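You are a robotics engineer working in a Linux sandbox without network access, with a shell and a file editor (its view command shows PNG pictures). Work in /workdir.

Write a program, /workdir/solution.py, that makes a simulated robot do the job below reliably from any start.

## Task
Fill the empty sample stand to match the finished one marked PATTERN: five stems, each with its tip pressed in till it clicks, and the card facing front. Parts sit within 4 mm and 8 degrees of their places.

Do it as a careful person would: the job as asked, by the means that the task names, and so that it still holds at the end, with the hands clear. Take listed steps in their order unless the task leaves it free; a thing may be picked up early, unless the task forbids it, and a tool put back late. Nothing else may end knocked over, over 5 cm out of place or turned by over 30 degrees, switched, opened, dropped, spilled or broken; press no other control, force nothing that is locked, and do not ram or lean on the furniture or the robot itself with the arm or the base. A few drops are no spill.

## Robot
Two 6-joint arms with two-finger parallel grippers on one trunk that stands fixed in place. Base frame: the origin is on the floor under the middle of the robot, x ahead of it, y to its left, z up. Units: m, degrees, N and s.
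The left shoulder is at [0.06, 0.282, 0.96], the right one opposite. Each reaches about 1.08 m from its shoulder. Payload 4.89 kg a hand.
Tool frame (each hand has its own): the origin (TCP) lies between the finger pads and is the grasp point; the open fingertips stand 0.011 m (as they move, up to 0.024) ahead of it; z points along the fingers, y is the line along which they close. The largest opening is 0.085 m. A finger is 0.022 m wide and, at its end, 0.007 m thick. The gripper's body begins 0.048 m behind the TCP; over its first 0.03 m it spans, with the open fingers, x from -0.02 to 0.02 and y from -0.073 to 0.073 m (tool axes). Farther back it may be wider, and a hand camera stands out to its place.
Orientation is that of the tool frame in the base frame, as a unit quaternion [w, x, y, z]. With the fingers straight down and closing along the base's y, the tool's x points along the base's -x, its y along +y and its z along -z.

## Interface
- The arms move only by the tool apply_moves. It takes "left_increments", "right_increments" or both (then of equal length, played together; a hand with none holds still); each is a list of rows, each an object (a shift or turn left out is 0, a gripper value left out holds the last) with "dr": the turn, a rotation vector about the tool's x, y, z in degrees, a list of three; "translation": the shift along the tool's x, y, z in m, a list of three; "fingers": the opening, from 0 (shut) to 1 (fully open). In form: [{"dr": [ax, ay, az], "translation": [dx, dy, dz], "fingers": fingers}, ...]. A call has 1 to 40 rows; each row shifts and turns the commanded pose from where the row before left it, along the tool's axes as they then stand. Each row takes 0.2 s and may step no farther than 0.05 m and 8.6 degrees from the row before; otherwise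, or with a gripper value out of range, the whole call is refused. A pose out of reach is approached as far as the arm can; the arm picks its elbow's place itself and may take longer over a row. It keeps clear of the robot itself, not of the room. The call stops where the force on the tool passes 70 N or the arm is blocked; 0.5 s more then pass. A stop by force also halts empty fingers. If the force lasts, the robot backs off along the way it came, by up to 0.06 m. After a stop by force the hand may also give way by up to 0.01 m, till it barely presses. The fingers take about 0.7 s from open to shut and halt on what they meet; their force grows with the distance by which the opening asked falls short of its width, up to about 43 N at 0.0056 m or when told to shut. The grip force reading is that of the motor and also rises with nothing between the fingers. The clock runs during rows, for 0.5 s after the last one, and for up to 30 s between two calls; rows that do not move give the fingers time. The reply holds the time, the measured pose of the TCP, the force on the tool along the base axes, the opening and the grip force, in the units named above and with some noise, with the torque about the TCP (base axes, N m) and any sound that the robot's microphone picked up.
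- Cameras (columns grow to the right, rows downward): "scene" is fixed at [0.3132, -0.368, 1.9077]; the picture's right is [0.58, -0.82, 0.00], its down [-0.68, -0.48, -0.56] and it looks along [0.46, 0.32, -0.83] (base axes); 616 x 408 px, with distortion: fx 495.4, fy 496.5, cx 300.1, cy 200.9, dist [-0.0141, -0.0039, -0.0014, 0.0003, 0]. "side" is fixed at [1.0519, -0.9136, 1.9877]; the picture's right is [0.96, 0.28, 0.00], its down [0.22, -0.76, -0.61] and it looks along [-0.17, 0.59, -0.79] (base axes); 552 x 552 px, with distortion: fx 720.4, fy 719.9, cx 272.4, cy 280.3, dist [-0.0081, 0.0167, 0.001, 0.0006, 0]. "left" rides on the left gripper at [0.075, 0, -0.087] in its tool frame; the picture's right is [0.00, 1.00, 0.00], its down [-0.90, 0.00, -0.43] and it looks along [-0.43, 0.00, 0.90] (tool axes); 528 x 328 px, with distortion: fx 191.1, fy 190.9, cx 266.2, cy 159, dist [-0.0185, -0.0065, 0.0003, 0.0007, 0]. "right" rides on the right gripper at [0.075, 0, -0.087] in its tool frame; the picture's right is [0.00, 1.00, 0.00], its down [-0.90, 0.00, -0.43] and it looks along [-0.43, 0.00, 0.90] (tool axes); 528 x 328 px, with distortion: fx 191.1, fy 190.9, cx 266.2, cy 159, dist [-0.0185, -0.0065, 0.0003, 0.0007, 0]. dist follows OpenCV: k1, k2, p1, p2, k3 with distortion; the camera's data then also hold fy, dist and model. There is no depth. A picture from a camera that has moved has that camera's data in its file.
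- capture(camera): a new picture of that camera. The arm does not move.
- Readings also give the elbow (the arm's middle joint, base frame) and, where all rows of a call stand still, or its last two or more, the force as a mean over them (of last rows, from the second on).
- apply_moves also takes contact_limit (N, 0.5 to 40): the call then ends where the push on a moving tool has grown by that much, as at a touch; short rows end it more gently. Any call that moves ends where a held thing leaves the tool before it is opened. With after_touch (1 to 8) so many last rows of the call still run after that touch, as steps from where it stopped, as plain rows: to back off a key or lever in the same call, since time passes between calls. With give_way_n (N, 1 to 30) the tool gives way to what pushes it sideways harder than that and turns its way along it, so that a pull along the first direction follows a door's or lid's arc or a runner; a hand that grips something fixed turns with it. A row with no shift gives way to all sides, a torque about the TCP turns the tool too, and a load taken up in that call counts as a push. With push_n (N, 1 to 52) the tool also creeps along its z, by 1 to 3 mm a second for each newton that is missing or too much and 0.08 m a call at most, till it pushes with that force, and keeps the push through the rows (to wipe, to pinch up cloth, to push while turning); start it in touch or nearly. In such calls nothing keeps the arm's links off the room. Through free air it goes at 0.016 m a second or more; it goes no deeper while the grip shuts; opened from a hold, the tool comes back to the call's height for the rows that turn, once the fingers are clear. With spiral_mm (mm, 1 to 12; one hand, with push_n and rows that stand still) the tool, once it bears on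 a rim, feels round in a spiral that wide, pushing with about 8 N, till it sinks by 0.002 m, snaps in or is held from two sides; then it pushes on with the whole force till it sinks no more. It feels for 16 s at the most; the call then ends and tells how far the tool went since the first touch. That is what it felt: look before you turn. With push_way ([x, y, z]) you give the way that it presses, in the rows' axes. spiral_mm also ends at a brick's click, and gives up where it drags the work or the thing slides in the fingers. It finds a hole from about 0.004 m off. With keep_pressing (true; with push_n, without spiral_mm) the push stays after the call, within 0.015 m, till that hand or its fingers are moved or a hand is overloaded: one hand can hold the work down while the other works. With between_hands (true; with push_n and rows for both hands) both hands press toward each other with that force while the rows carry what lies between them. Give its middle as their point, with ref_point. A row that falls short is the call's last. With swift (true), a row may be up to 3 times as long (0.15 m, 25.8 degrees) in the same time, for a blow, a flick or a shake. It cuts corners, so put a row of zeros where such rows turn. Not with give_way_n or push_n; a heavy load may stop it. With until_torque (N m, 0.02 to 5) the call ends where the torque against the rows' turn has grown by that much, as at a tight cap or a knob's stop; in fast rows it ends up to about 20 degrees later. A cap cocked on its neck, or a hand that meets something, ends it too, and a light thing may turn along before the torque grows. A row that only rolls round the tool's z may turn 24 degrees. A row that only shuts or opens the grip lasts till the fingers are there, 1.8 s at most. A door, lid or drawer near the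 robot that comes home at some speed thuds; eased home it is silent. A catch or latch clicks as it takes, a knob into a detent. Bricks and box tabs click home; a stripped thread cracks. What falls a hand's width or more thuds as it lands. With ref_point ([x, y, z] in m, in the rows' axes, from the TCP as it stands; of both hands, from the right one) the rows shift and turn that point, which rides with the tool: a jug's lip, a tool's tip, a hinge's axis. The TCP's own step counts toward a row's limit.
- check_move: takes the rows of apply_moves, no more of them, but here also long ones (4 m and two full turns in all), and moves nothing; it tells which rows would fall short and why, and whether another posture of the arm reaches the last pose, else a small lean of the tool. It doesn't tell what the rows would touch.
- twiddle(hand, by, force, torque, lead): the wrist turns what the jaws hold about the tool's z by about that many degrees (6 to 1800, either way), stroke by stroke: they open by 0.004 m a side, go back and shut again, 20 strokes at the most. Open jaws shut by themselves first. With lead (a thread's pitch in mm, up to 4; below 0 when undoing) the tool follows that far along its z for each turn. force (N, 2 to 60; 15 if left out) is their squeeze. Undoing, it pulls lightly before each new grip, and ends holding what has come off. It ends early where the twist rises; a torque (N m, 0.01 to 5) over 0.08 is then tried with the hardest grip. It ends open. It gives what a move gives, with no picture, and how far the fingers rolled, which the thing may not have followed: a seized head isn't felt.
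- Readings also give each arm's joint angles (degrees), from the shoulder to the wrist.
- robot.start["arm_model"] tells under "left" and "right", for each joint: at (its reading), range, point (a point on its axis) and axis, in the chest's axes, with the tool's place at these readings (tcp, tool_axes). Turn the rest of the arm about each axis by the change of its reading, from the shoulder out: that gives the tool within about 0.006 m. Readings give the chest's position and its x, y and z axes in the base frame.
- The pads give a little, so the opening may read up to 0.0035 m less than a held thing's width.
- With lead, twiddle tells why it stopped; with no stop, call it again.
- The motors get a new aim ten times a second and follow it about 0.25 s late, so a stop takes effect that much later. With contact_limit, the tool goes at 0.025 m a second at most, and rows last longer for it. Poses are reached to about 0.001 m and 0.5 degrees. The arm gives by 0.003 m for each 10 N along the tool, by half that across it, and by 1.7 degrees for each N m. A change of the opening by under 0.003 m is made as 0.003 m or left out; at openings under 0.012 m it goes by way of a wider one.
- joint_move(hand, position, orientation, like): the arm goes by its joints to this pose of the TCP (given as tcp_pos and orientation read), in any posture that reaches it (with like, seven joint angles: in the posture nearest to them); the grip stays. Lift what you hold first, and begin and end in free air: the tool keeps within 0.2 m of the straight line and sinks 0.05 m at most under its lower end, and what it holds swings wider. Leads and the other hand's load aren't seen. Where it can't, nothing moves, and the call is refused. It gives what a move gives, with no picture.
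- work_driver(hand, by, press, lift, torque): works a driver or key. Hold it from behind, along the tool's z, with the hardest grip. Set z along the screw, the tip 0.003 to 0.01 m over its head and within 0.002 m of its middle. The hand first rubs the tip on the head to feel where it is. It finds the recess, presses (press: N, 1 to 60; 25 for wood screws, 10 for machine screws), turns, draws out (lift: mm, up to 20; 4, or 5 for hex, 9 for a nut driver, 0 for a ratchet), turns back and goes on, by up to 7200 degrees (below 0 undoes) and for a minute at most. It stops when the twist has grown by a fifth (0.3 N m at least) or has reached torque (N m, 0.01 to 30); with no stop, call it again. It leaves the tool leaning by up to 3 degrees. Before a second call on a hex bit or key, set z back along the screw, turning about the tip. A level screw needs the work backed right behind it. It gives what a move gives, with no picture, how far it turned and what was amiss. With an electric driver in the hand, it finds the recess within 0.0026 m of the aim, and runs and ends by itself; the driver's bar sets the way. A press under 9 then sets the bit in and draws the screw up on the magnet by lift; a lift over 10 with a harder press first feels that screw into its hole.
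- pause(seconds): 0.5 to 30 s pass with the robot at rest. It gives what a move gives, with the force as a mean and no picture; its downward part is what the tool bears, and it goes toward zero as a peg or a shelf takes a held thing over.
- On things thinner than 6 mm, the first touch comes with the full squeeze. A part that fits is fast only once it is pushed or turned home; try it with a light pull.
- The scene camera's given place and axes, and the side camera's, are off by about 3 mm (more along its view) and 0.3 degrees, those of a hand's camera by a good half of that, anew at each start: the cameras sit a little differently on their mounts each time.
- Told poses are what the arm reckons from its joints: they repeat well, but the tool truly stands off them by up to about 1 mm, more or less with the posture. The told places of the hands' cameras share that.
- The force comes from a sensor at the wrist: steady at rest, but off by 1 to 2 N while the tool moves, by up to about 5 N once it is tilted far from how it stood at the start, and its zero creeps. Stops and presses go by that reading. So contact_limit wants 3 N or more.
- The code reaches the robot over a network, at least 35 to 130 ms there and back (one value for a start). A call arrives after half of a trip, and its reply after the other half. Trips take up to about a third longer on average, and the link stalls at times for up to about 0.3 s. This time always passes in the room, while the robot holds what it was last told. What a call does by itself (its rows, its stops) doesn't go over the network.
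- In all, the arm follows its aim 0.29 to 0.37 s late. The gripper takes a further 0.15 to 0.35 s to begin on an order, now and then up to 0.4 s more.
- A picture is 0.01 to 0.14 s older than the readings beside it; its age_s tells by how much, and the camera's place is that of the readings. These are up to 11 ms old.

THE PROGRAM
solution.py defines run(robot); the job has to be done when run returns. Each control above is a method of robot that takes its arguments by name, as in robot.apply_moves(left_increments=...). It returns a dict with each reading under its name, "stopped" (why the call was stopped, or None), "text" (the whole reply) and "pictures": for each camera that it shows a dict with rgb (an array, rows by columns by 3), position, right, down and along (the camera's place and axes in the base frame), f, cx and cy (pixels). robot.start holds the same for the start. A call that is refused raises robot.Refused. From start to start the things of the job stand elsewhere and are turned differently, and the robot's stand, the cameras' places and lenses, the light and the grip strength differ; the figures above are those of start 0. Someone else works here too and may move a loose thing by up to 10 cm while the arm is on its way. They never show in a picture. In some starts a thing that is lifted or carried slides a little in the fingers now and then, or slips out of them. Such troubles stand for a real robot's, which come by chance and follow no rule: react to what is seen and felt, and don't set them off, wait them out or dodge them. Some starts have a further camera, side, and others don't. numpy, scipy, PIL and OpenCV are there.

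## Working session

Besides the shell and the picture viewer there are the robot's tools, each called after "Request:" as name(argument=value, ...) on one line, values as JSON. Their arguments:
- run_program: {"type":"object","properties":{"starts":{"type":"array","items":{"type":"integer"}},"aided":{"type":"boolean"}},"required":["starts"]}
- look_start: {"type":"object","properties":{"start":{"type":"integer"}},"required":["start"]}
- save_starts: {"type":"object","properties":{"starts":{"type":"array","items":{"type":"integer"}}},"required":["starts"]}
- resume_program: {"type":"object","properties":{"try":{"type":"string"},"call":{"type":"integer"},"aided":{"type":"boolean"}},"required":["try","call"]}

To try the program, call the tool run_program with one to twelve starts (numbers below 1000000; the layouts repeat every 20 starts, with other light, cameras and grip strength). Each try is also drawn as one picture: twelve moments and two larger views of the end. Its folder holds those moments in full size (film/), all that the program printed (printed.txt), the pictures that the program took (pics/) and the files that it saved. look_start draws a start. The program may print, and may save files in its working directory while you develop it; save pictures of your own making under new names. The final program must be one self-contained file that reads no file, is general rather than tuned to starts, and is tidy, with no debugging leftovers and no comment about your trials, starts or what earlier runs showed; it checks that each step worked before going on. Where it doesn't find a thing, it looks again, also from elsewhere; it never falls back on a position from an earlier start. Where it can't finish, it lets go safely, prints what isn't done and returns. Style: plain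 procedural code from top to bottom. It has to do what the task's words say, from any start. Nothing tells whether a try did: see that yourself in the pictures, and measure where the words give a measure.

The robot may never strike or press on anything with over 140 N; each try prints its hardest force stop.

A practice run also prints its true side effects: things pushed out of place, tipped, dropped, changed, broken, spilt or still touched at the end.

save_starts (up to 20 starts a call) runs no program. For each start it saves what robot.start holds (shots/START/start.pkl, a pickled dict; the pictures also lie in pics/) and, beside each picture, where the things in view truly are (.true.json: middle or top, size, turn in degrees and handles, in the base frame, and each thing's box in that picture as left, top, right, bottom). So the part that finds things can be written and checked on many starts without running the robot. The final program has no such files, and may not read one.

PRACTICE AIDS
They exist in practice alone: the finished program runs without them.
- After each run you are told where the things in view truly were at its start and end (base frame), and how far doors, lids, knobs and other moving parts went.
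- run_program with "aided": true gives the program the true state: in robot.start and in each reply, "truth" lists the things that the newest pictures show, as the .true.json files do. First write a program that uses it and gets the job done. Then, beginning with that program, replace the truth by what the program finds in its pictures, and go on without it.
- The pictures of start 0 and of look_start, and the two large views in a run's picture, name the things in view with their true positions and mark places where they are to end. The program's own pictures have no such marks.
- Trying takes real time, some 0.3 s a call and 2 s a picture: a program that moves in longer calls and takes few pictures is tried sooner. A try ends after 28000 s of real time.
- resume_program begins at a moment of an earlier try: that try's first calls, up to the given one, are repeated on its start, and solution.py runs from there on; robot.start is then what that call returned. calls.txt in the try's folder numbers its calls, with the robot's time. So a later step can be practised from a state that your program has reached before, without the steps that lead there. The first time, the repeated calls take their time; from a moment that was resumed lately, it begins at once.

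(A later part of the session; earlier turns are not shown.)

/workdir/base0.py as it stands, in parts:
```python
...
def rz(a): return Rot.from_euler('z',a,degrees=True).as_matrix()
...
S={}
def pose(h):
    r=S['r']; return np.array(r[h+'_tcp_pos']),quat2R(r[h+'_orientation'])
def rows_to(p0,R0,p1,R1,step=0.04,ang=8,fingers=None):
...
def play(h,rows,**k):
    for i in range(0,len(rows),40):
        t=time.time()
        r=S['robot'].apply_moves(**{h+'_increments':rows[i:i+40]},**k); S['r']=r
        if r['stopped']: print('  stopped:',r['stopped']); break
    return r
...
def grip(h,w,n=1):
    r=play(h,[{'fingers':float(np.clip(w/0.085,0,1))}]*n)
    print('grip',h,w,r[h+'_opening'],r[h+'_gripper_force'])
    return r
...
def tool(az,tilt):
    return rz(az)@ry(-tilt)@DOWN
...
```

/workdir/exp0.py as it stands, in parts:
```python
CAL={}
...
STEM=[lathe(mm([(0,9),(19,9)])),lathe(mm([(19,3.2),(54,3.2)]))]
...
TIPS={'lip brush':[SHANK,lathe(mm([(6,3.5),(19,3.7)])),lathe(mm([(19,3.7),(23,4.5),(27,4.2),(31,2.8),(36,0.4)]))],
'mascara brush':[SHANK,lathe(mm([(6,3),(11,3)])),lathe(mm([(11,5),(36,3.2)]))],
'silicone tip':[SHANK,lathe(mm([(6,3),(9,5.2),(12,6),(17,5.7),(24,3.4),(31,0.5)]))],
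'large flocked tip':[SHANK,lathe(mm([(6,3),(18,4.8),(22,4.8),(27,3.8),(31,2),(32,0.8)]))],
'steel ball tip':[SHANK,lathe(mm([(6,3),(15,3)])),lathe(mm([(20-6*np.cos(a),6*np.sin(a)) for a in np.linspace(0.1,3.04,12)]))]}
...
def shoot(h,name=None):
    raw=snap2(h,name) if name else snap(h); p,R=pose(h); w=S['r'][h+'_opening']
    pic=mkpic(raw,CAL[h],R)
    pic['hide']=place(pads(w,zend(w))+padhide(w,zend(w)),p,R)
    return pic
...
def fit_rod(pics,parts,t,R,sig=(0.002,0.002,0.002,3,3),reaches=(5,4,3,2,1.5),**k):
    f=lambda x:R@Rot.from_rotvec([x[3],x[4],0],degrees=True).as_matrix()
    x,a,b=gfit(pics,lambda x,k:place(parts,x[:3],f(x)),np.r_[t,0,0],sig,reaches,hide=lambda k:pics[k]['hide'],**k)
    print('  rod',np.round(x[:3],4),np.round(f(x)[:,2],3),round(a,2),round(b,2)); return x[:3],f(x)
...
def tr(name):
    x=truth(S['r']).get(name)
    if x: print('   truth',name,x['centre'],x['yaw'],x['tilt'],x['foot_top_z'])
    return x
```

```bash
cd /workdir && cat fit0.py exp0.py e1.py mk.sh
```

```text
from lib0 import *
from base0 import *
import itertools
def mkpic(raw,shift=(0,0,0),R=None):
    p=dict(raw); p['axes']=np.array([raw['right'],raw['down'],raw['along']],float)
    p['position']=np.array(raw['position'],float)+(R@np.array(shift) if R is not None else 0)
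    p['img']=raw['rgb'].astype(np.float32)
    return p
def flat(pic,P):
    c=(P-pic['position'])@pic['axes'].T
    return c[...,:2]/np.maximum(c[...,2:],1e-3)
def sample(img,uv):
    uv=np.asarray(uv,np.float32); sh=uv.shape[:-1]; f=uv.reshape(-1,2); n=len(f)
    f=np.pad(f,((0,-n%256),(0,0))).reshape(-1,256,2)
    o=cv2.remap(img,f[...,0],f[...,1],cv2.INTER_LINEAR,borderMode=cv2.BORDER_REPLICATE)
    return o.reshape(-1,*img.shape[2:])[:n].reshape(*sh,*img.shape[2:])
def box(x,y,z): return np.array(list(itertools.product(x,y,z)),float)
def lathe(prof,at=(0,0),n=32):
    a=np.arange(n)*2*np.pi/n
    return np.array([[at[0]+r*np.cos(t),at[1]+r*np.sin(t),h] for h,r in prof for t in a])
def outline(pic,parts,hide=(),step=1.5,merge=True):
    hulls=[]
    for c in list(parts)+list(hide):
        xy=flat(pic,c); i=cv2.convexHull(xy.astype(np.float32),returnPoints=False)[:,0]
        hulls.append((c[i],xy[i]))
    PP=[];NN=[];KK=[]
    for k,(c,xy) in enumerate(hulls[:len(parts)]):
        L=np.r_[0,np.cumsum(np.linalg.norm(np.roll(xy,-1,0)-xy,axis=1))]*pic['f']
        n=int(np.clip(L[-1]/step,8,300)); s=(np.arange(n)+0.5)*L[-1]/n
        i=np.searchsorted(L,s)-1; d=np.roll(c,-1,0)[i]-c[i]
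        P=c[i]+d*((s-L[i])/(L[i+1]-L[i]))[:,None]
        t=project(pic,P+d*1e-3)-project(pic,P); t/=np.linalg.norm(t,axis=1,keepdims=True)+1e-12
        keep=np.ones(n,bool); q=flat(pic,P)
        for j,(_,o) in enumerate(hulls):
            if j!=k and (merge or j>=len(parts)):
                e=np.roll(o,-1,0)-o; e/=np.linalg.norm(e,axis=1,keepdims=True)+1e-12
                out=((q[:,None]-o)*np.stack([e[:,1],-e[:,0]],1)).sum(-1).max(1)*pic['f']
                keep&=out>(0.7 if j<len(parts) else 2.5)
        uv=project(pic,P); H,W=pic['img'].shape[:2]
        keep&=(uv[:,0]>3)&(uv[:,0]<W-4)&(uv[:,1]>3)&(uv[:,1]<H-4)&(np.abs(q)<1.6).all(1)
        PP.append(P[keep]);NN.append(np.stack([t[:,1],-t[:,0]],1)[keep]);KK.append(np.full(keep.sum(),k))
    return np.vstack(PP),np.vstack(NN),np.concatenate(KK)
def edges(pic,uv,nrm,reach,img=None):
    img=pic['img'] if img is None else img
    t=np.arange(-reach-1,reach+1.01,0.5); tan=nrm[:,::-1]*[1,-1]
    prof=sum(sample(img,uv[:,None]+t[:,None]*nrm[:,None]+k*tan[:,None]) for k in(-0.8,0,0.8))/3
    g=np.linalg.norm(prof[:,2:]-prof[:,:-2],axis=-1); t=t[1:-1]
    peak=(g[:,1:-1]>=g[:,2:])&(g[:,1:-1]>=g[:,:-2])
    i=np.argmax(peak*g[:,1:-1]*np.exp(-0.5*(t[1:-1]/reach*1.3)**2),1)+1; r=np.arange(len(g))
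    a,b,c=g[r,i-1],g[r,i],g[r,i+1]
    return t[i]+0.25*np.clip((a-c)/np.minimum(a-2*b+c,-1e-6),-1,1),b*peak[r,i-1]
def gfit(pics,model,x0,sig,reaches=(4,3,2,1.5,1.5),hide=None,merge=True,full=20):
    """general parametric fit: model(x,k)->list of clouds for picture k"""
    x=np.array(x0,float); sig=np.array(sig,float)
    for reach in reaches:
        A=[];b=[];w=[]
        for k,pic in enumerate(pics):
            parts=model(x,k); P,N,K=outline(pic,parts,hide(k) if hide else (),merge=merge)
            if not len(P): continue
            uv=project(pic,P); off,g=edges(pic,uv,N,reach)
            J=[]
            for j in range(len(x)):
                d=np.zeros(len(x)); d[j]=sig[j]*0.01; p2=model(x+d,k); col=np.zeros(len(P))
                for m in range(len(parts)):
                    s=K==m
                    if not s.any() or np.array_equal(p2[m],parts[m]): continue
                    c=parts[m]; xy=flat(pic,c); i=cv2.convexHull(xy.astype(np.float32),returnPoints=False)[:,0]
                    a0=c[i];a1=np.roll(a0,-1,0); e=a1-a0
                    tt=np.clip(((P[s][:,None]-a0)*e).sum(-1)/((e*e).sum(-1)+1e-18),0,1)
                    sg=np.linalg.norm(a0+tt[...,None]*e-P[s][:,None],axis=-1).argmin(1); tt=tt[np.arange(len(sg)),sg][:,None]
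                    Q=p2[m][i][sg]*(1-tt)+np.roll(p2[m][i],-1,0)[sg]*tt
                    col[s]=((project(pic,Q)-uv[s])*N[s]).sum(1)*100
                J.append(col)
            A.append(np.array(J).T);b.append(off);w.append(np.minimum(g/full,1)**2)
        A=np.vstack(A);b=np.concatenate(b);w=np.concatenate(w); d=np.zeros(len(x))
        for sc in (reach,reach/2,reach/3,max(reach/4,0.4)):
            ww=w/(1+((b-A@d)/sc)**2)**2
            d=np.linalg.solve(A.T@(A*ww[:,None])+np.eye(len(x))*0.5,A.T@(ww*b)+0.5*(x0-x)/sig)
        x=x+d*sig
    res=b-A@d
    return x,float((w*(np.abs(res)<0.7)).mean()),float(np.sqrt((ww*res**2).sum()/ww.sum()))
def overlay(pic,parts,scale=4,pad=10,merge=True,gamma=1,hide=()):
    P,N,K=outline(pic,parts,hide,merge=merge); uv=project(pic,P)
    if not len(uv): return np.zeros((10,10,3),np.uint8)
    lo=np.maximum(uv.min(0).astype(int)-pad,0); hi=uv.max(0).astype(int)+pad
    im=cv2.resize(pic['rgb'][lo[1]:hi[1],lo[0]:hi[0]],None,fx=scale,fy=scale,interpolation=cv2.INTER_CUBIC)
    im=(255*(im/255.)**gamma).astype(np.uint8)
    for u in uv: cv2.circle(im,tuple(np.round((u-lo+0.5)*scale-0.5).astype(int)),0 if scale<5 else 1,(0,255,0),-1)
    return im[::-1,::-1].copy()
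def place(parts,t,R): return [c@R.T+t for c in parts]
def pads(w,zend=0.011,t=0.007,hx=0.011):
    return [box((-hx,hx),(s*w/2,s*(w/2+t)),(zend-0.0375,zend)) for s in(-1,1)]
def padhide(w,zend=0.011):
    return [box((-0.011,0.010),(s*(w/2+0.0075),s*(w/2+0.016)),(zend-0.06,zend-0.014)) for s in(-1,1)]+[box((-0.017,0.017),(s*(w/2+0.003),s*(w/2+0.022)),(zend-0.07,zend-0.037)) for s in(-1,1)]
def calib(raw,p,R,w,zend=0.011,t=0.007,hx=0.011):
    pic=mkpic(raw)
    x,q,rms=gfit([pic],lambda x,k:place(pads(w,zend,t,hx),p-R@x,R),np.zeros(3),[0.003]*3,(6,5,3,2,1.5,1.5),hide=lambda k:place(padhide(w,zend),p,R),full=40)
    return x,q,rms
def grad_img(pic,blur=0.8):
    g=cv2.GaussianBlur(pic['img'],(0,0),blur)
    return np.dstack([cv2.Sobel(g,cv2.CV_32F,1,0,ksize=1),cv2.Sobel(g,cv2.CV_32F,0,1,ksize=1)])
def search(pics,parts,shifts,hide=None,full=30,merge=True):
    sc=np.zeros(len(shifts))
    for k,pic in enumerate(pics):
        P,N,K=outline(pic,parts,hide(k) if hide else (),merge=merge)
        G=grad_img(pic); uv=project(pic,P+shifts[:,None])
        gx=sample(np.ascontiguousarray(G[...,:3]),uv); gy=sample(np.ascontiguousarray(G[...,3:]),uv)
        sc+=np.tanh(np.linalg.norm(gx*N[:,:1]+gy*N[:,1:],axis=-1)/full).sum(1)
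    return shifts[sc.argmax()]
def grid(*ax): return np.array(list(itertools.product(*ax)),float)
def calib(raw,p,R,w):
    pic=mkpic(raw); hide=lambda k:place(padhide(w),p,R)
    a=np.arange(-5,5.1,1)*0.001; B=np.array([CAM_D,[0,1,0],CAM_A])
    m=pads(w,0.0099,0.008,0.0097)
    d=search([pic],place(m,p,R),grid(a,a,2*a)@B@R.T,hide,full=100)
    return gfit([pic],lambda x,k:place(m,p-R@x,R),-R.T@d,[0.003]*3,(3,2,1.5,1.5),hide=hide,full=40)
def hand_of(f): return list(pickle.load(open(f,'rb'))['pictures'])[0]
def loadcal(d):
    out={}
    for h in SIDE:
        raw,S['r']=pks(f'{d}/cal_{h[0]}.pkl'); out[h]=calib(raw,*pose(h),S['r'][h+'_opening'])[0]
    return out
def lp(d,n,cal):
    f=f'{d}/{n}.pkl'; h=hand_of(f); raw,S['r']=pks(f); p,R=pose(h)
    pic=mkpic(raw,cal[h],R); w=S['r'][h+'_opening']
    pic['hide']=place(pads(w)+padhide(w)+[box((-0.02,0.02),(-0.075,0.075),(-0.06,-0.03))],p,R)
    return pic
CAL={}
def mm(prof): return [(h/1000,r/1000) for h,r in prof]
STAND=[box((-0.035,0.035),(-0.11,0.11),(0,0.0195)),box((0.014,0.030),(-0.1015,0.1015),(0.0195,0.031))]
HOLES=[lathe([(0.0195,0.0099)],(-0.014,i*0.042)) for i in range(-2,3)]
STEM=[lathe(mm([(0,9),(19,9)])),lathe(mm([(19,3.2),(54,3.2)]))]
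SHANK=lathe(mm([(0,1.0),(0.8,1.5),(6,1.5)]))
TIPS={'lip brush':[SHANK,lathe(mm([(6,3.5),(19,3.7)])),lathe(mm([(19,3.7),(23,4.5),(27,4.2),(31,2.8),(36,0.4)]))],
'mascara brush':[SHANK,lathe(mm([(6,3),(11,3)])),lathe(mm([(11,5),(36,3.2)]))],
'silicone tip':[SHANK,lathe(mm([(6,3),(9,5.2),(12,6),(17,5.7),(24,3.4),(31,0.5)]))],
'large flocked tip':[SHANK,lathe(mm([(6,3),(18,4.8),(22,4.8),(27,3.8),(31,2),(32,0.8)]))],
'steel ball tip':[SHANK,lathe(mm([(6,3),(15,3)])),lathe(mm([(20-6*np.cos(a),6*np.sin(a)) for a in np.linspace(0.1,3.04,12)]))]}
def zend(w): return 0.024-0.0571*(0.996-np.sqrt(1-((w/2-0.0052)/0.0571)**2))
def shoot(h,name=None):
    raw=snap2(h,name) if name else snap(h); p,R=pose(h); w=S['r'][h+'_opening']
    pic=mkpic(raw,CAL[h],R)
    pic['hide']=place(pads(w,zend(w))+padhide(w,zend(w)),p,R)
    return pic
def q(h,p,R,fingers=None,still=1,**k):
    p0,R0=pose(h)
    return play(h,rows_to(p0,R0,np.array(p,float),R,fingers=fingers)+[{}]*still,**k)
def settle(h,p,R,tol=0.0003):
    for i in range(6):
        p0,R0=pose(h); e=p-p0
        if np.linalg.norm(e[:2])<tol and abs(e[2])<2*tol: break
        q(h,p0+0.7*e,R if i==0 else R0)
    print('  settled',i,np.round(e*1000,1))
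def over(h,p,R,z=0.92,fingers=None):
    p0,R0=pose(h); q(h,[p0[0],p0[1],max(z,p0[2])],R0,still=0); q(h,[p[0],p[1],max(z,p[2])],R,fingers,still=0); q(h,p,R)
def calibrate(h):
    raw=snap2(h,'cal_'+h[0]); CAL[h],a,b=calib(raw,*pose(h),S['r'][h+'_opening']); print('cal',h,CAL[h],a,b)
def fit_flat(pics,parts,x0,sig=(0.003,0.003,0.001,2),reaches=(5,4,3,2,1.5),**k):
    x,a,b=gfit(pics,lambda x,k:place(parts,x[:3],rz(x[3])),x0,sig,reaches,hide=lambda k:pics[k]['hide'],**k)
    print('  fit',np.round(x,4),round(a,2),round(b,2)); return x
def fit_rod(pics,parts,t,R,sig=(0.002,0.002,0.002,3,3),reaches=(5,4,3,2,1.5),**k):
    f=lambda x:R@Rot.from_rotvec([x[3],x[4],0],degrees=True).as_matrix()
    x,a,b=gfit(pics,lambda x,k:place(parts,x[:3],f(x)),np.r_[t,0,0],sig,reaches,hide=lambda k:pics[k]['hide'],**k)
    print('  rod',np.round(x[:3],4),np.round(f(x)[:,2],3),round(a,2),round(b,2)); return x[:3],f(x)
def log(h,tag=''):
    r=S['r']; print('   ',tag,r[h+'_tcp_pos'],'F',r[h+'_ft_force'],'T',r[h+'_wrist_torque'],r[h+'_opening'],r[h+'_gripper_force'],r['stopped'] or '',{k:v for k,v in r.items() if 'sound' in k or 'hear' in k},[l for l in r['text'].split('\n') if not l.startswith(('left','right','chest','time'))])
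def shift(h,d,n=1,still=0,**k):
    p,R=pose(h); return play(h,[{'translation':(R.T@np.array(d,float)/n).tolist()}]*n+[{}]*still,**k)
def tr(name):
    x=truth(S['r']).get(name)
    if x: print('   truth',name,x['centre'],x['yaw'],x['tilt'],x['foot_top_z'])
    return x
def run(robot):
    S['robot']=robot;S['r']=robot.start; T=truth(robot.start)
    c=T['empty sample stand']; st=np.r_[c['centre'][:2],0.75,c['yaw']+90]
    q('right',[0.55,-0.35,1.0],DOWN); calibrate('right')
    h='left'
    q(h,[st[0]-0.1,0.1,0.95],DOWN); calibrate(h)
    pics=[]
    for az,tilt in((-30,0),(0,25)):
        R=tool(az,tilt); over(h,view_pose(st[:3],R,0.2,15),R); pics.append(shoot(h,'st%d'%tilt))
    st=fit_flat(pics,STAND+HOLES,st,merge=False,full=12)
    for i,col in enumerate(['pink','white','blue','gold','green']):
        c=T[col+' sample stem']; f=np.r_[c['centre'][:2],0.757]; R=tool(st[3],0)
        over(h,f+[0,0,0.09],R,fingers=0.5); pic=shoot(h,'stem_'+col)
        f,_=fit_rod([pic],STEM,f,np.eye(3),(0.002,0.002,0.0001,0.01,0.01))
        g=f+[0,0,0.030+0.024]
        q(h,g+[0,0,0.015],R,fingers=0.02/0.085); q(h,g,R); settle(h,g,R); grip(h,0); log(h)
        p,Q=pose(h); off=f-p; off-=Q[:,1]*(off@Q[:,1])
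        hole=st[:3]+rz(st[3])@[-0.014,(2-i)*0.042,0.0195]
        over(h,hole-off+[0,0,0.005],R); 
        pic=shoot(h,'held_'+col); f2,_=fit_rod([pic],STEM,pose(h)[0]+off,np.eye(3),(0.002,0.002,0.0001,0.01,0.01)); print('   in hand',np.round((f2-pose(h)[0]-off)*1000,2))
        err=np.array([[0,0,0],[0.001,0,0],[0,0.0015,0],[0,0,0],[0,0,0]][i])
        settle(h,hole-off+[0,0,0.003]+err,R); log(h)
        shift(h,[0,0,-0.02],10,contact_limit=4); log(h,'down'); print('   depth',(hole-off-pose(h)[0])*1000)
        shift(h,[0,0,0],1); log(h)
        grip(h,0.025); q(h,pose(h)[0]+[0,0,0.06],R); shoot(h,'placed_'+col); tr(col+' sample stem'); tr('empty sample stand')
    q(h,[0.5,0.3,1.0],DOWN)
( cat lib0.py base0.py; grep -v '^from \(lib0\|base0\)' fit0.py; cat exp0.py; cat $1 ) > solution.py
```

View /workdir/start0/pics/000_scene.png

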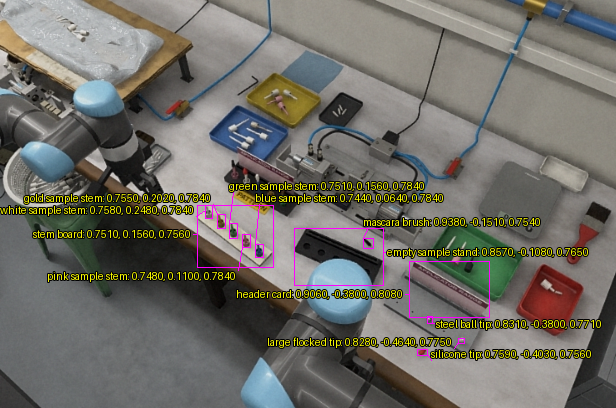

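```bash
cd /workdir && cat dump.py; python3 dump.py | head -120; ls runs/007_start2 runs/007_start2/pics | head -80
```

```text
import json,pickle,glob
import numpy as np
for s in range(20):
    st=pickle.load(open(f'shots/{s}/start.pkl','rb'))
    th={}
    for f in glob.glob(f'shots/{s}/pics/*.true.json'):
        for x in json.load(open(f))['things']:
            th[(x['name'],tuple(x.get('centre',[])))]=x
    print('== start',s,'side' in st['pictures'],'scene',st['pictures']['scene']['position'],st['pictures']['scene']['f'],st['pictures']['scene']['rgb'].shape,'hand f',st['pictures']['left']['f'],st['pictures']['right']['f'])
    stems=sorted([(x['centre'][1],x['name'][:2]) for x in th.values() if 'sample stem' in x['name']])
    print('   stems',[n for _,n in stems])
    for k in sorted(th):
        x=th[k]
        if 'sample stem' in x['name'] or x['name']=='flocked tip': continue
        if 'size' not in x: print('   ',x); continue
        print('   %-10s'%x['name'][:10],*x['centre'],int(x['yaw']),x['tilt'],end=' |')
    print()
== start 0 True scene [ 0.3132 -0.368   1.9077] 495.4 (408, 616, 3) hand f 191.1 191.1
   stems ['bl', 'pi', 'gr', 'go', 'wh']
   empty samp 0.857 -0.108 0.765 -82 0 |   header car 0.906 -0.38 0.808 -90 0 |   large floc 0.828 -0.464 0.775 117 4 |   lip brush  0.769 -0.099 0.754 -172 87 |   mascara br 0.938 -0.151 0.754 152 94 |   silicone t 0.759 -0.403 0.756 -20 104 |   steel ball 0.831 -0.38 0.771 -90 0 |   stem board 0.751 0.156 0.756 -94 0 |
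== start 1 True scene [ 0.9251 -0.6415  1.7742] 383.7 (408, 616, 3) hand f 191.1 191.1
   stems ['bl', 'pi', 'gr', 'go', 'wh']
   empty samp 0.9 -0.026 0.765 -91 0 |   header car 0.907 -0.28 0.808 -91 0 |   large floc 0.832 -0.321 0.774 -91 0 |   lip brush  0.813 -0.127 0.754 -156 87 |   mascara br 0.945 -0.347 0.754 -42 94 |   silicone t 0.835 -0.456 0.756 -117 104 |   steel ball 0.832 -0.279 0.771 -91 0 |   stem board 0.754 0.223 0.756 -83 0 |   tip board  0.867 -0.28 0.765 -91 0 |
== start 2 True scene [-0.0156 -1.117   1.3411] 554.6 (408, 616, 3) hand f 191.1 191.1
   stems ['bl', 'pi', 'gr', 'go', 'wh']
   empty samp 0.699 -0.033 0.765 -85 0 |   header car 0.706 -0.28 0.808 -90 0 |   large floc 0.631 -0.322 0.774 -90 0 |   lip brush  0.686 -0.463 0.754 -78 87 |   mascara br 0.517 -0.076 0.754 -149 94 |   pattern st 0.69 0.247 0.803 -90 0 |    {'name': 'right press trigger', 'centre': [0.798, 0.073, 0.785], 'moves': 'slides', 'axis': [0.0, 0.0, -1.0], 'now': -0.0, 'shut_open': [0.0, 0.003], 'box': [210, 210, 229, 217]}
   silicone t 0.631 -0.364 0.773 -90 0 |   steel ball 0.631 -0.28 0.771 -90 0 |   stem board 0.551 0.218 0.756 -88 0 |   tip board  0.666 -0.28 0.765 -90 0 |
== start 3 True scene [ 0.0675 -0.4252  1.6905] 467.5 (408, 616, 3) hand f 191.1 191.1
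   stems ['bl', 'pi', 'gr', 'go', 'wh']
   empty samp 0.78 0.044 0.765 -89 0 |   header car 0.803 -0.208 0.808 -86 0 |   large floc 0.732 -0.255 0.774 -86 0 |   lip brush  0.688 0.146 0.754 -85 87 |   mascara br 0.673 -0.395 0.754 -170 94 |   silicone t 0.598 -0.371 0.756 -123 104 |   stem board 0.677 0.293 0.756 -93 0 |   tip board  0.764 -0.211 0.765 -86 0 |
== start 4 True scene [-0.0783 -0.6666  1.8726] 554.6 (408, 616, 3) hand f 191.1 191.1
   stems ['bl', 'pi', 'gr', 'go', 'wh']
   empty samp 0.876 0.028 0.765 -93 0 |   header car 0.906 -0.23 0.808 -90 0 |   large floc 0.831 -0.272 0.774 -90 0 |   lip brush  0.723 -0.122 0.754 -159 87 |   pattern st 0.9 0.31 0.803 -93 0 |   silicone t 0.836 -0.441 0.756 -50 104 |   steel ball 0.831 -0.23 0.771 -90 0 |   stem board 0.772 0.297 0.756 -91 0 |   tip board  0.866 -0.23 0.765 -90 0 |
== start 5 True scene [-0.0036 -0.701   2.0345] 554.6 (408, 616, 3) hand f 191.1 191.1
   stems ['bl', 'pi', 'gr', 'go', 'wh']
   empty samp 0.866 -0.124 0.765 -86 0 |   finished w 1.047 -0.364 0.763 92 90 |   finished w 1.047 -0.331 0.763 88 90 |   header car 0.906 -0.38 0.808 -90 0 |   large floc 0.831 -0.422 0.774 -90 0 |   lip brush  0.722 -0.32 0.754 119 87 |   mascara br 0.922 -0.56 0.754 -98 94 |   silicone t 0.714 -0.433 0.756 129 104 |   steel ball 0.831 -0.38 0.771 -90 0 |   stem board 0.752 0.112 0.756 -76 0 |   tip board  0.866 -0.38 0.765 -90 0 |
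== start 6 True scene [ 0.0382 -0.2055  1.6525] 554.6 (408, 616, 3) hand f 191.1 191.1
   stems ['bl', 'pi', 'gr', 'go', 'wh']
   empty samp 0.862 0.038 0.765 -97 0 |   header car 0.906 -0.23 0.808 -90 0 |   large floc 0.831 -0.272 0.774 -90 0 |   lip brush  0.749 -0.139 0.754 114 87 |   mascara br 0.749 -0.29 0.754 -149 94 |   pattern st 0.895 0.337 0.803 -99 0 |   silicone t 0.831 -0.314 0.773 -90 0 |   steel ball 0.831 -0.23 0.771 -90 0 |   stem board 0.781 0.295 0.756 -90 0 |   tip board  0.866 -0.23 0.765 -90 0 |
== start 7 True scene [-0.1463 -0.8961  2.3115] 554.6 (408, 616, 3) hand f 191.1 191.1
   stems ['bl', 'pi', 'gr', 'go', 'wh']
   applicator 0.809 0.536 0.763 179 90 |   empty samp 0.662 0.104 0.765 -90 0 |   header car 0.706 -0.18 0.808 -90 0 |   large floc 0.631 -0.222 0.774 -90 0 |   lip brush  0.571 -0.291 0.754 -88 87 |   mascara br 0.607 -0.06 0.754 154 94 |   pattern st 0.688 0.367 0.803 -81 0 |   silicone t 0.706 -0.372 0.756 -125 104 |   steel ball 0.631 -0.18 0.771 -90 0 |   stem board 0.565 0.342 0.756 -90 0 |   tip board  0.666 -0.18 0.765 -90 0 |
== start 8 True scene [ 0.9216 -0.4077  1.8391] 349.7 (408, 616, 3) hand f 191.1 191.1
   stems ['bl', 'pi', 'gr', 'go', 'wh']
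   empty samp 0.855 0.007 0.765 -85 0 |   header car 0.854 -0.232 0.808 -89 0 |   large floc 0.78 -0.276 0.774 -89 0 |   lip brush  0.89 -0.178 0.754 -118 87 |   mascara br 0.743 -0.296 0.754 -157 94 |   pattern st 0.838 0.284 0.803 -99 0 |   silicone t 0.781 -0.318 0.773 -89 0 |   steel ball 0.779 -0.234 0.771 -89 0 |   stem board 0.717 0.289 0.756 -91 0 |   tip board  0.814 -0.233 0.765 -89 0 |
== start 9 True scene [-0.0674 -0.2162  1.8149] 480.7 (408, 616, 3) hand f 191.1 191.1
   stems ['bl', 'pi', 'gr', 'go', 'wh']
   empty samp 0.763 -0.012 0.765 -83 0 |   header car 0.806 -0.28 0.808 -90 0 |   large floc 0.668 -0.385 0.755 -144 91 |   lip brush  0.653 -0.317 0.754 -146 87 |   mascara br 0.655 0.011 0.754 132 94 |   pattern st 0.787 0.283 0.803 -95 0 |   silicone t 0.694 -0.44 0.756 35 104 |   steel ball 0.731 -0.28 0.771 -90 0 |   stem board 0.657 0.24 0.756 -79 0 |   tip board  0.766 -0.28 0.765 -90 0 |
== start 10 True scene [-0.1404  1.1472  1.6657] 554.6 (408, 616, 3) hand f 191.1 191.1
   stems ['bl', 'pi', 'gr', 'go', 'wh']
   applicator 0.859 0.386 0.763 179 90 |   empty samp 0.699 -0.056 0.765 -87 0 |   header car 0.757 -0.348 0.808 -86 0 |   large floc 0.685 -0.395 0.774 -86 0 |   lip brush  0.769 -0.197 0.754 -176 87 |   mascara br 0.776 -0.121 0.754 -123 94 |   pattern st 0.739 0.226 0.803 -83 0 |   silicone t 0.709 -0.483 0.756 -6 103 |   steel ball 0.682 -0.354 0.771 -86 0 |   stem board 0.615 0.192 0.756 -88 0 |   tip board  0.717 -0.351 0.765 -86 0 |
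== start 11 True scene [1.1629 0.0087 2.1973] 423.5 (408, 616, 3) hand f 191.1 191.1
   stems ['bl', 'pi', 'gr', 'go', 'wh']
   empty samp 0.884 0.022 0.765 -76 0 |   header car 0.899 -0.241 0.808 -87 0 |   large floc 0.826 -0.287 0.774 -87 0 |   lip brush  0.754 -0.04 0.754 -114 87 |   mascara br 0.879 -0.45 0.754 -137 94 |   pattern st 0.903 0.331 0.803 -85 0 |   silicone t 0.828 -0.329 0.773 -87 0 |   steel ball 0.824 -0.245 0.771 -87 0 |   stem board 0.751 0.3 0.756 -78 0 |
== start 12 True scene [ 1.1325 -0.4307  1.8554] 444.0 (408, 616, 3) hand f 191.1 191.1
   stems ['bl', 'pi', 'gr', 'go', 'wh']
   empty samp 0.768 -0.098 0.765 -97 0 |   finished w 0.947 -0.314 0.763 92 90 |   finished w 0.947 -0.281 0.763 88 90 |   header car 0.801 -0.341 0.808 -83 0 |   large floc 0.732 -0.392 0.774 -83 0 |   lip brush  0.671 -0.101 0.754 -127 87 |   mascara br 0.704 0.073 0.754 113 94 |   silicone t 0.737 -0.434 0.773 -83 0 |   steel ball 0.727 -0.35 0.771 -83 0 |   stem board 0.659 0.214 0.756 -113 0 |   tip board  0.761 -0.346 0.765 -83 0 |
== start 13 True scene [ 0.9868 -0.5104  1.9563] 379.2 (408, 616, 3) hand f 191.1 191.1
   stems ['bl', 'pi', 'gr', 'go', 'wh']
   applicator 0.909 0.336 0.763 179 90 |   applicator 0.933 0.338 0.763 -176 90 |   empty samp 0.803 -0.083 0.765 -79 0 |   header car 0.806 -0.38 0.808 -90 0 |   large floc 0.731 -0.422 0.774 -90 0 |   lip brush  0.698 -0.523 0.754 -40 87 |   mascara br 0.609 -0.273 0.754 154 94 |   pattern st 0.793 0.171 0.803 -99 0 |   silicone t 0.646 -0.533 0.756 -129 104 |   steel ball 0.731 -0.38 0.771 -90 0 |   stem board 0.67 0.142 0.756 -93 0 |
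== start 14 True scene [ 1.0786 -0.5139  1.7481] 391.0 (408, 616, 3) hand f 191.1 191.1
   stems ['bl', 'pi', 'gr', 'go', 'wh']
   empty samp 0.849 0.088 0.765 -78 0 |   header car 0.854 -0.173 0.808 -99 0 |   large floc 0.773 -0.202 0.774 -99 0 |   lip brush  0.861 -0.343 0.754 -120 87 |   mascara br 0.694 -0.131 0.754 120 94 |   silicone t 0.692 -0.326 0.756 -19 104 |   steel ball 0.78 -0.161 0.771 -99 0 |   stem board 0.731 0.345 0.756 -90 0 |   tip board  0.814 -0.167 0.765 -99 0 |   tip tray   0.745 0.719 0.757 0 0 |
== start 15 True scene [ 0.9976 -0.7233  1.6467] 443.0 (408, 616, 3) hand f 191.1 191.1
   stems ['bl', 'pi', 'gr', 'go', 'wh']
   applicator 0.809 0.386 0.763 179 90 |   applicator 0.833 0.388 0.763 -176 90 |   empty samp 0.683 -0.082 0.765 -100 0 |   header car 0.706 -0.33 0.808 -90 0 |   large floc 0.631 -0.372 0.774 -90 0 |   lip brush  0.569 -0.349 0.754 -154 87 |   mascara br 0.509 -0.166 0.754 164 94 |   pattern st 0.673 0.184 0.803 -90 0 |   silicone t 0.584 -0.5 0.756 88 104 |   steel ball 0.631 -0.33 0.771 -90 0 |   stem board 0.581 0.195 0.756 -90 0 |
== start 16 True scene [ 1.1572 -0.3709  1.9668] 457.8 (408, 616, 3) hand f 191.1 191.1
   stems ['bl', 'pi', 'gr', 'go', 'wh']
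   empty samp 0.798 -0.066 0.765 -72 0 |   header car 0.856 -0.33 0.808 -90 0 |   large floc 0.781 -0.372 0.774 -90 0 |   lip brush  0.693 -0.142 0.754 88 87 |   mascara br 0.667 -0.291 0.754 169 94 |   pattern st 0.84 0.19 0.803 -84 0 |   silicone t 0.718 -0.471 0.756 75 104 |   steel ball 0.781 -0.33 0.771 -90 0 |   stem board 0.705 0.187 0.756 -74 0 |   tip board  0.816 -0.33 0.765 -90 0 |
== start 17 True scene [ 0.6395 -0.7324  2.0729] 432.8 (408, 616, 3) hand f 191.1 191.1
   stems ['bl', 'pi', 'gr', 'go', 'wh']
   empty samp 0.849 0.047 0.765 -77 0 |   header car 0.853 -0.234 0.808 -87 0 |   large floc 0.78 -0.28 0.774 -87 0 |   lip brush  0.697 -0.227 0.754 -151 87 |   mascara br 0.724 0.086 0.754 -144 94 |   pattern st 0.854 0.334 0.803 -87 0 |   silicone t 0.799 -0.361 0.756 -86 88 |   steel ball 0.778 -0.238 0.771 -87 0 |   stem board 0.718 0.298 0.756 -88 0 |   tip board  0.813 -0.236 0.765 -87 0 |
== start 18 True scene [ 1.2257 -0.4535  1.8555] 453.0 (408, 616, 3) hand f 191.1 191.1
   stems ['bl', 'pi', 'gr', 'go', 'wh']
   empty samp 0.853 -0.114 0.765 -103 0 |   header car 0.902 -0.37 0.808 -90 0 |   large floc 0.827 -0.413 0.774 -90 0 |   lip brush  0.765 -0.086 0.754 -28 87 |   mascara br 0.948 -0.347 0.754 167 94 |   pattern st 0.885 0.176 0.803 -85 0 |   silicone t 0.778 -0.442 0.756 -90 104 |   steel ball 0.827 -0.371 0.771 -90 0 |   stem board 0.764 0.144 0.756 -92 0 |   tip board  0.862 -0.37 0.765 -90 0 |
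== start 19 True scene [ 0.9846 -0.4219  1.8888] 382.9 (408, 616, 3) hand f 191.1 191.1
   stems ['bl', 'pi', 'gr', 'go', 'wh']
   applicator 0.909 0.386 0.763 179 90 |   applicator 0.933 0.388 0.763 -176 90 |   empty samp 0.791 -0.074 0.765 -96 0 |   header car 0.798 -0.325 0.808 -92 0 |   large floc 0.722 -0.365 0.774 -92 0 |   lip brush  0.844 -0.238 0.754 -6 87 |   mascara br 0.662 -0.251 0.754 -143 94 |   pattern st 0.803 0.216 0.803 -84 0 |   silicone t 0.72 -0.407 0.773 -92 0 |   steel ball 0.723 -0.323 0.771 -92 0 |   stem board 0.657 0.175 0.756 -79 0 |
runs/007_start2:
cal_l.pkl
cal_r.pkl
calls.txt
film
film.png
held_blue.pkl
held_gold.pkl
held_green.pkl
held_pink.pkl
held_white.pkl
pics
placed_blue.pkl
placed_gold.pkl
placed_green.pkl
placed_pink.pkl
placed_white.pkl
printed.txt
solution.py
st0.pkl
st25.pkl
stem_blue.pkl
stem_gold.pkl
stem_green.pkl
stem_pink.pkl
stem_white.pkl

runs/007_start2/pics:
000_left.json
000_left.png
000_right.json
000_right.png
000_scene.json
000_scene.png
000_side.json
000_side.png
002_right.json
002_right.png
004_left.json
004_left.png
009_left.json
009_left.png
014_left.json
014_left.png
018_left.json
018_left.png
027_left.json
027_left.png
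040_left.json
040_left.png
045_left.json
045_left.png
061_left.json
061_left.png
070_left.json
070_left.png
075_left.json
075_left.png
087_left.json
087_left.png
100_left.json
100_left.png
105_left.json
105_left.png
113_left.json
113_left.png
120_left.json
120_left.png
125_left.json
125_left.png
134_left.json
134_left.png
147_left.json
147_left.png
```

```bash
cd /workdir && tail -5 runs/007_start2/calls.txt; tail -30 runs/007_start2/printed.txt | cut -c1-300; cat e2.py
```

```text
121 144.3 s apply_moves
122 145.6 s apply_moves
123 146.9 s apply_moves
124 147.0 s capture
125 150.3 s apply_moves
  rod [0.549  0.2631 0.757 ] [-0. -0.  1.] 0.65 0.25
  settled 0 [-0.  -0.1  0.3]
grip left 0 0.0064 33.8
     [0.549, 0.2632, 0.8107] F [-0.1, 0.1, 0.5] T [-0.01, -0.01, 0.02] 0.0064 33.8  {} []
  rod [ 0.6884 -0.0745  0.7741] [0. 0. 1.] 0.87 0.18
   in hand [-0.02  0.51  0.  ]
  settled 1 [-0.   0.2 -0.5]
     [0.6879, -0.0753, 0.8255] F [-0.2, -0.1, 0.5] T [0.03, -0.01, 0.01] 0.0064 33.5  {} []
  stopped: stopped in row 6 (left hand): the force on the tool changed by as much as was asked; the commanded pose now lies on the row's line, as far along as the tool got
    down [0.6883, -0.0754, 0.8205] F [-0.3, 0.3, 0.0] T [0.0, -0.02, -0.01] 0.0064 33.8 stopped in row 6 (left hand): the force on the tool changed by as much as was asked; the commanded pose now lies on the row's line, as far along as the tool got {} ["stopped in row 6 (left hand): the force on the
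   depth [-0.42194078  0.30956645  1.47942816]
     [0.6883, -0.0754, 0.8207] F [-0.2, 0.2, -0.3] T [-0.02, -0.01, -0.01] 0.0064 34.0  {} []
grip left 0.025 0.0248 0.0
   truth gold sample stem [0.689, -0.075, 0.785] -90.0 0 [0.758, 0.812]
   truth empty sample stand [0.699, -0.032, 0.765] -85.0 0 [0.75, 0.781]
  rod [0.5508 0.2167 0.757 ] [-0.  0.  1.] 0.76 0.25
  settled 1 [ 0.1  0.3 -0.4]
grip left 0 0.0064 34.0
     [0.5509, 0.2162, 0.8108] F [-0.3, 0.0, 0.1] T [0.0, -0.02, 0.0] 0.0064 34.0  {} []
  rod [ 0.6912 -0.1173  0.7732] [0. 0. 1.] 0.85 0.18
   in hand [0.27 0.05 0.  ]
  settled 5 [-0.6  1.2 -0.2]
     [0.6913, -0.1168, 0.8255] F [-0.2, -0.1, 0.1] T [0.02, -0.02, 0.01] 0.0064 33.8  {} []
  stopped: stopped in row 10 (left hand): the force on the tool changed by as much as was asked; the commanded pose now lies on the row's line, as far along as the tool got
    down [0.6913, -0.117, 0.8115] F [0.1, -0.7, 1.2] T [0.08, -0.02, 0.03] 0.0064 33.8 stopped in row 10 (left hand): the force on the tool changed by as much as was asked; the commanded pose now lies on the row's line, as far along as the tool got {} ["stopped in row 10 (left hand): the force on th
   depth [ 7.22302732e-03 -2.77539306e-01  1.05827384e+01]
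     [0.6913, -0.117, 0.8115] F [-0.4, -0.1, 0.7] T [0.04, -0.05, 0.02] 0.0064 33.8  {} []
grip left 0.025 0.0248 0.0
   truth green sample stem [0.692, -0.117, 0.785] -88.0 0 [0.758, 0.812]
   truth empty sample stand [0.699, -0.032, 0.765] -85.0 0 [0.75, 0.781]
def run(robot):
    S['robot']=robot;S['r']=robot.start
    h='right'; P=np.array([0.72,-0.05,0.9]); R=tool(30,45)
    q(h,P,R,still=2); out=[]
    def rec(tag,d):
        pic=snap(h); out.append((tag,d,pose(h),{k:v for k,v in pic.items() if k!='rgb'},joints(h)))
    rec('s',np.zeros(3))
    for ax in range(3):
        for i in range(16):
            d=np.zeros(3); d[ax]=0.0003; play(h,[{'translation':(R.T@d).tolist()},{}]); rec('ax%d'%ax,d)
    rng=np.random.default_rng(1)
    for i in range(24):
        d=rng.normal(size=3); d*=0.004/np.linalg.norm(d); play(h,[{'translation':(R.T@d).tolist()},{}]); rec('rnd',d)
    pickle.dump(out,open('steps.pkl','wb'))
```

```bash
cd /workdir && cat >> exp0.py <<'EOF'
CMD={}
def sync(h): CMD[h]=pose(h)
def mv(h,p,R=None,fingers=None,still=1,step=0.04,**k):
    p0,R0=CMD[h]; R=R0 if R is None else R
    r=play(h,rows_to(p0,R0,np.array(p,float),R,step=step,fingers=fingers)+[{}]*still,**k)
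    if r['stopped'] or 'push_n' in k: sync(h)
    else: CMD[h]=(np.array(p,float),R)
    return r
def ov(h,p,R,z=0.92,fingers=None):
    p0,R0=CMD[h]; mv(h,[p0[0],p0[1],max(z,p0[2])],R0,still=0); mv(h,[p[0],p[1],max(z,p[2])],R,fingers,still=0); mv(h,p,R)
def lg(h,tag=''):
    r=S['r']; print('   ',tag,'t',r['time_s'],r[h+'_tcp_pos'],'F',r[h+'_ft_force'],'T',r[h+'_wrist_torque'],r[h+'_opening'],r[h+'_gripper_force'],{k:v for k,v in r.items() if not k.startswith(('left','right','chest','time','text','pictures','truth','stopped'))},[l[:200] for l in r['text'].split('\n') if not l.startswith(('left','right','chest','time'))])
EOF
cat > e3.py <<'EOF'
def run(robot):
    S['robot']=robot;S['r']=robot.start
    CAL['right']=np.array([0.00164,-0.00039,-0.00079]);CAL['left']=np.array([0.00048,-0.00152,0.00042])
    sync('left');sync('right'); h='right'
    st=np.array([0.6985,-0.0325,0.75]); yaw=4.55
    for name,g0,i,err,gz in (('steel ball tip',[0.631,-0.28],3,0,0.020),('large flocked tip',[0.631,-0.322],2,0.001,0.016),('silicone tip',[0.631,-0.364],1,0.002,0.014)):
        f=np.r_[g0,0.758]; R=tool(0,0)
        ov(h,f+[0,0,0.07],R,fingers=0.5); pic=shoot(h,'tip%d'%i)
        f,_=fit_rod([pic],TIPS[name][1:],f,np.eye(3),(0.002,0.002,0.0001,0.01,0.01))
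        g=f+[0,0,gz+0.018]
        mv(h,g+[0,0,0.015],R,fingers=0.025/0.085); mv(h,g,R); grip(h,0); lg(h,'grip')
        off=f-g; off-=R[:,1]*(off@R[:,1])
        mv(h,g+[0,0,0.02],R,step=0.004); lg(h,'lift')
        top=st+rz(yaw)@[-0.014,(2-i)*0.042,0.062]
        ov(h,top-off+[0,0,0.008],R); pic=shoot(h,'over%d'%i)
        f2,_=fit_rod([pic],TIPS[name],CMD[h][0]+off,np.eye(3),(0.002,0.002,0.0001,0.01,0.01))
        s2,_=fit_rod([pic],STEM,top-[0,0,0.054],np.eye(3),(0.002,0.002,0.0001,0.01,0.01))
        d=s2-f2; d[2]=0; print('align',d*1000)
        mv(h,CMD[h][0]+d+[0,err,-0.006]); lg(h,'above'); shoot(h,'above%d'%i)
        for k in range(10):
            mv(h,CMD[h][0]-[0,0,0.0015],still=2); lg(h,'down %.1f'%((CMD[h][0]+off-top)[2]*1000))
            if S['r'][h+'_ft_force'][2]>28: break
        shoot(h,'in%d'%i); tr(name)
        mv(h,CMD[h][0]+[0,0,0.005]); lg(h,'up')
        grip(h,0.025); mv(h,CMD[h][0]+[0,0,0.05]); shoot(h,'done%d'%i); tr(name); tr('empty sample stand')
EOF
sh mk.sh e3.py
```

```text
(no output)
```

Request:
resume_program(try="007_start2", call=125, aided=true)

```text
start 2: the program ran to its end; ended at 254 s after 87 calls; force stops 0; side effects: none; picture: runs/009_start2/film.png
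truly, at the start (base frame, m): empty sample stand middle [0.699, -0.033, 0.765], turned -85.0 degrees; header card middle [0.706, -0.28, 0.808], turned -90.0 degrees; pink sample stem middle [0.553, 0.172, 0.784], turned -88.0 degrees; white sample stem middle [0.548, 0.311, 0.784], turned -88.0 degrees; blue sample stem middle [0.554, 0.126, 0.784], turned -88.0 degrees; gold sample stem middle [0.549, 0.264, 0.784], turned -88.0 degrees; green sample stem middle [0.551, 0.218, 0.784], turned -88.0 degrees; mascara brush middle [0.517, -0.076, 0.754], turned -149.0 degrees; silicone tip middle [0.631, -0.364, 0.773], turned -90.0 degrees; large flocked tip middle [0.631, -0.322, 0.774], turned -90.0 degrees; steel ball tip middle [0.631, -0.28, 0.771], turned -90.0 degrees; lip brush middle [0.686, -0.463, 0.754], turned -78.0 degrees; stem board middle [0.551, 0.218, 0.756], turned -88.0 degrees; tip board middle [0.666, -0.28, 0.765], turned -90.0 degrees; pattern stand middle [0.69, 0.247, 0.803], turned -90.0 degrees; right press trigger middle [0.798, 0.073, 0.785], slid to -0.0 (shut 0.0, open 0.003)
truly, at the end (base frame, m): empty sample stand middle [0.699, -0.032, 0.765], turned -85.0 degrees; header card middle [0.706, -0.28, 0.808], turned -90.0 degrees; pink sample stem middle [0.679, 0.051, 0.785], turned -88.0 degrees; white sample stem middle [0.681, 0.009, 0.785], turned -101.0 degrees; blue sample stem middle [0.685, -0.033, 0.785], turned -97.0 degrees; gold sample stem middle [0.689, -0.075, 0.785], turned -91.0 degrees; green sample stem middle [0.692, -0.117, 0.785], turned -88.0 degrees; mascara brush middle [0.517, -0.076, 0.754], turned -149.0 degrees; silicone tip middle [0.692, 0.026, 0.776], turned 113.0 degrees; large flocked tip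 middle [0.56, -0.049, 0.755], turned 107.0 degrees; steel ball tip middle [0.689, -0.075, 0.819], turned -90.0 degrees; lip brush middle [0.686, -0.463, 0.754], turned -78.0 degrees; right press trigger middle [0.798, 0.073, 0.785], slid to -0.0 (shut 0.0, open 0.003); staking pin middle [0.835, 0.005, 0.796], slid to -0.0 (shut 0.0, open 0.006); stem board middle [0.551, 0.216, 0.756], turned -88.0 degrees; pattern stand middle [0.69, 0.247, 0.803], turned -90.0 degrees
truly, parts that move: right press trigger slides from 0 (shut) to 3 (open) mm: -0 at the start, -0 to -0 on the way, -0 at the end; staking pin slides from 0 (shut) to 6 (open) mm: -0 at the start, -0 to -0 on the way, -0 at the end
7 34.3 {} []
    down -11.5 t 213.6 [0.6882, -0.0305, 0.8446] F [0.0, 0.7, 20.8] T [-0.05, 0.01, 0.0] 0.0097 34.8 {} []
    down -13.0 t 215.0 [0.6882, -0.0307, 0.8446] F [-0.2, 0.7, 22.6] T [-0.02, -0.01, 0.01] 0.0097 34.1 {} []
   truth large flocked tip [0.689, -0.031, 0.827] -90.0 1 [0.811, 0.844]
    up t 216.2 [0.6874, -0.0314, 0.845] F [0.0, 0.7, 13.4] T [-0.02, -0.02, 0.01] 0.0097 35.2 {} []
grip right 0.025 0.0248 0.0
   truth large flocked tip [0.56, -0.049, 0.755] 107.0 91 [0.748, 0.762]
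   truth empty sample stand [0.699, -0.032, 0.765] -85.0 0 [0.75, 0.781]
  rod [ 0.6311 -0.3638  0.758 ] [-0.  0.  1.] 0.91 0.14
grip right 0 0.0103 34.1
    grip t 228.6 [0.632, -0.3637, 0.7889] F [0.1, 0.4, -1.1] T [-0.05, 0.02, 0.0] 0.0103 34.1 {} []
    lift t 230.7 [0.6324, -0.3641, 0.8089] F [0.0, 0.7, -0.9] T [-0.1, 0.02, -0.02] 0.0103 35.1 {} []
  rod [0.6811 0.0082 0.82  ] [-0.  0.  1.] 0.55 0.2
  rod [0.6842 0.0096 0.758 ] [-0.  0.  1.] 0.65 0.25
align [3.12948738 1.4030452  0.        ]
    above t 237.3 [0.6858, 0.0119, 0.8457] F [-0.4, 0.6, -1.1] T [-0.08, -0.06, -0.01] 0.0115 35.1 {} []
    down 0.5 t 238.7 [0.6857, 0.012, 0.8438] F [-0.3, 0.0, -1.6] T [0.01, -0.04, 0.01] 0.0115 34.5 {} []
    down -1.0 t 240.0 [0.6857, 0.012, 0.8429] F [-0.4, 0.8, -1.3] T [-0.12, -0.05, 0.0] 0.0115 34.9 {} []
    down -2.5 t 241.3 [0.6856, 0.0122, 0.8415] F [-0.1, 0.8, 1.0] T [-0.1, -0.01, -0.01] 0.0115 34.4 {} []
    down -4.0 t 242.7 [0.6858, 0.0123, 0.8412] F [-0.6, 0.9, 3.4] T [-0.1, -0.07, 0.0] 0.0115 34.7 {} []
    down -5.5 t 244.0 [0.6859, 0.0122, 0.8378] F [0.3, 0.7, 0.0] T [-0.1, 0.06, -0.01] 0.0115 35.1 {} []
    down -7.0 t 245.3 [0.6858, 0.0122, 0.837] F [0.1, 0.6, 0.6] T [-0.09, 0.03, -0.01] 0.0115 35.2 {} []
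    down -8.5 t 246.6 [0.6859, 0.0123, 0.836] F [0.3, 1.1, 3.5] T [-0.14, 0.06, 0.0] 0.0115 34.3 {} []
    down -10.0 t 247.9 [0.686, 0.0121, 0.8359] F [0.3, 1.1, 6.6] T [-0.14, 0.07, 0.0] 0.0115 34.8 {} []
    down -11.5 t 249.3 [0.6864, 0.0123, 0.8358] F [-0.7, 0.8, 8.3] T [-0.17, 0.03, 0.0] 0.0115 34.5 {} []
    down -13.0 t 250.6 [0.6863, 0.0118, 0.8357] F [-1.1, 1.4, 10.3] T [-0.21, 0.01, 0.0] 0.0115 34.9 {} []
   truth silicone tip [0.685, 0.012, 0.821] -90.0 4 [0.805, 0.837]
    up t 251.8 [0.6855, 0.0114, 0.8361] F [-0.4, 0.6, 0.6] T [-0.05, -0.05, 0.0] 0.0115 34.9 {} []
grip right 0.025 0.0248 0.0
   truth silicone tip [0.692, 0.026, 0.776] 113.0 112 [0.762, 0.789]
   truth empty sample stand [0.699, -0.032, 0.765] -85.0 0 [0.75, 0.781]
```

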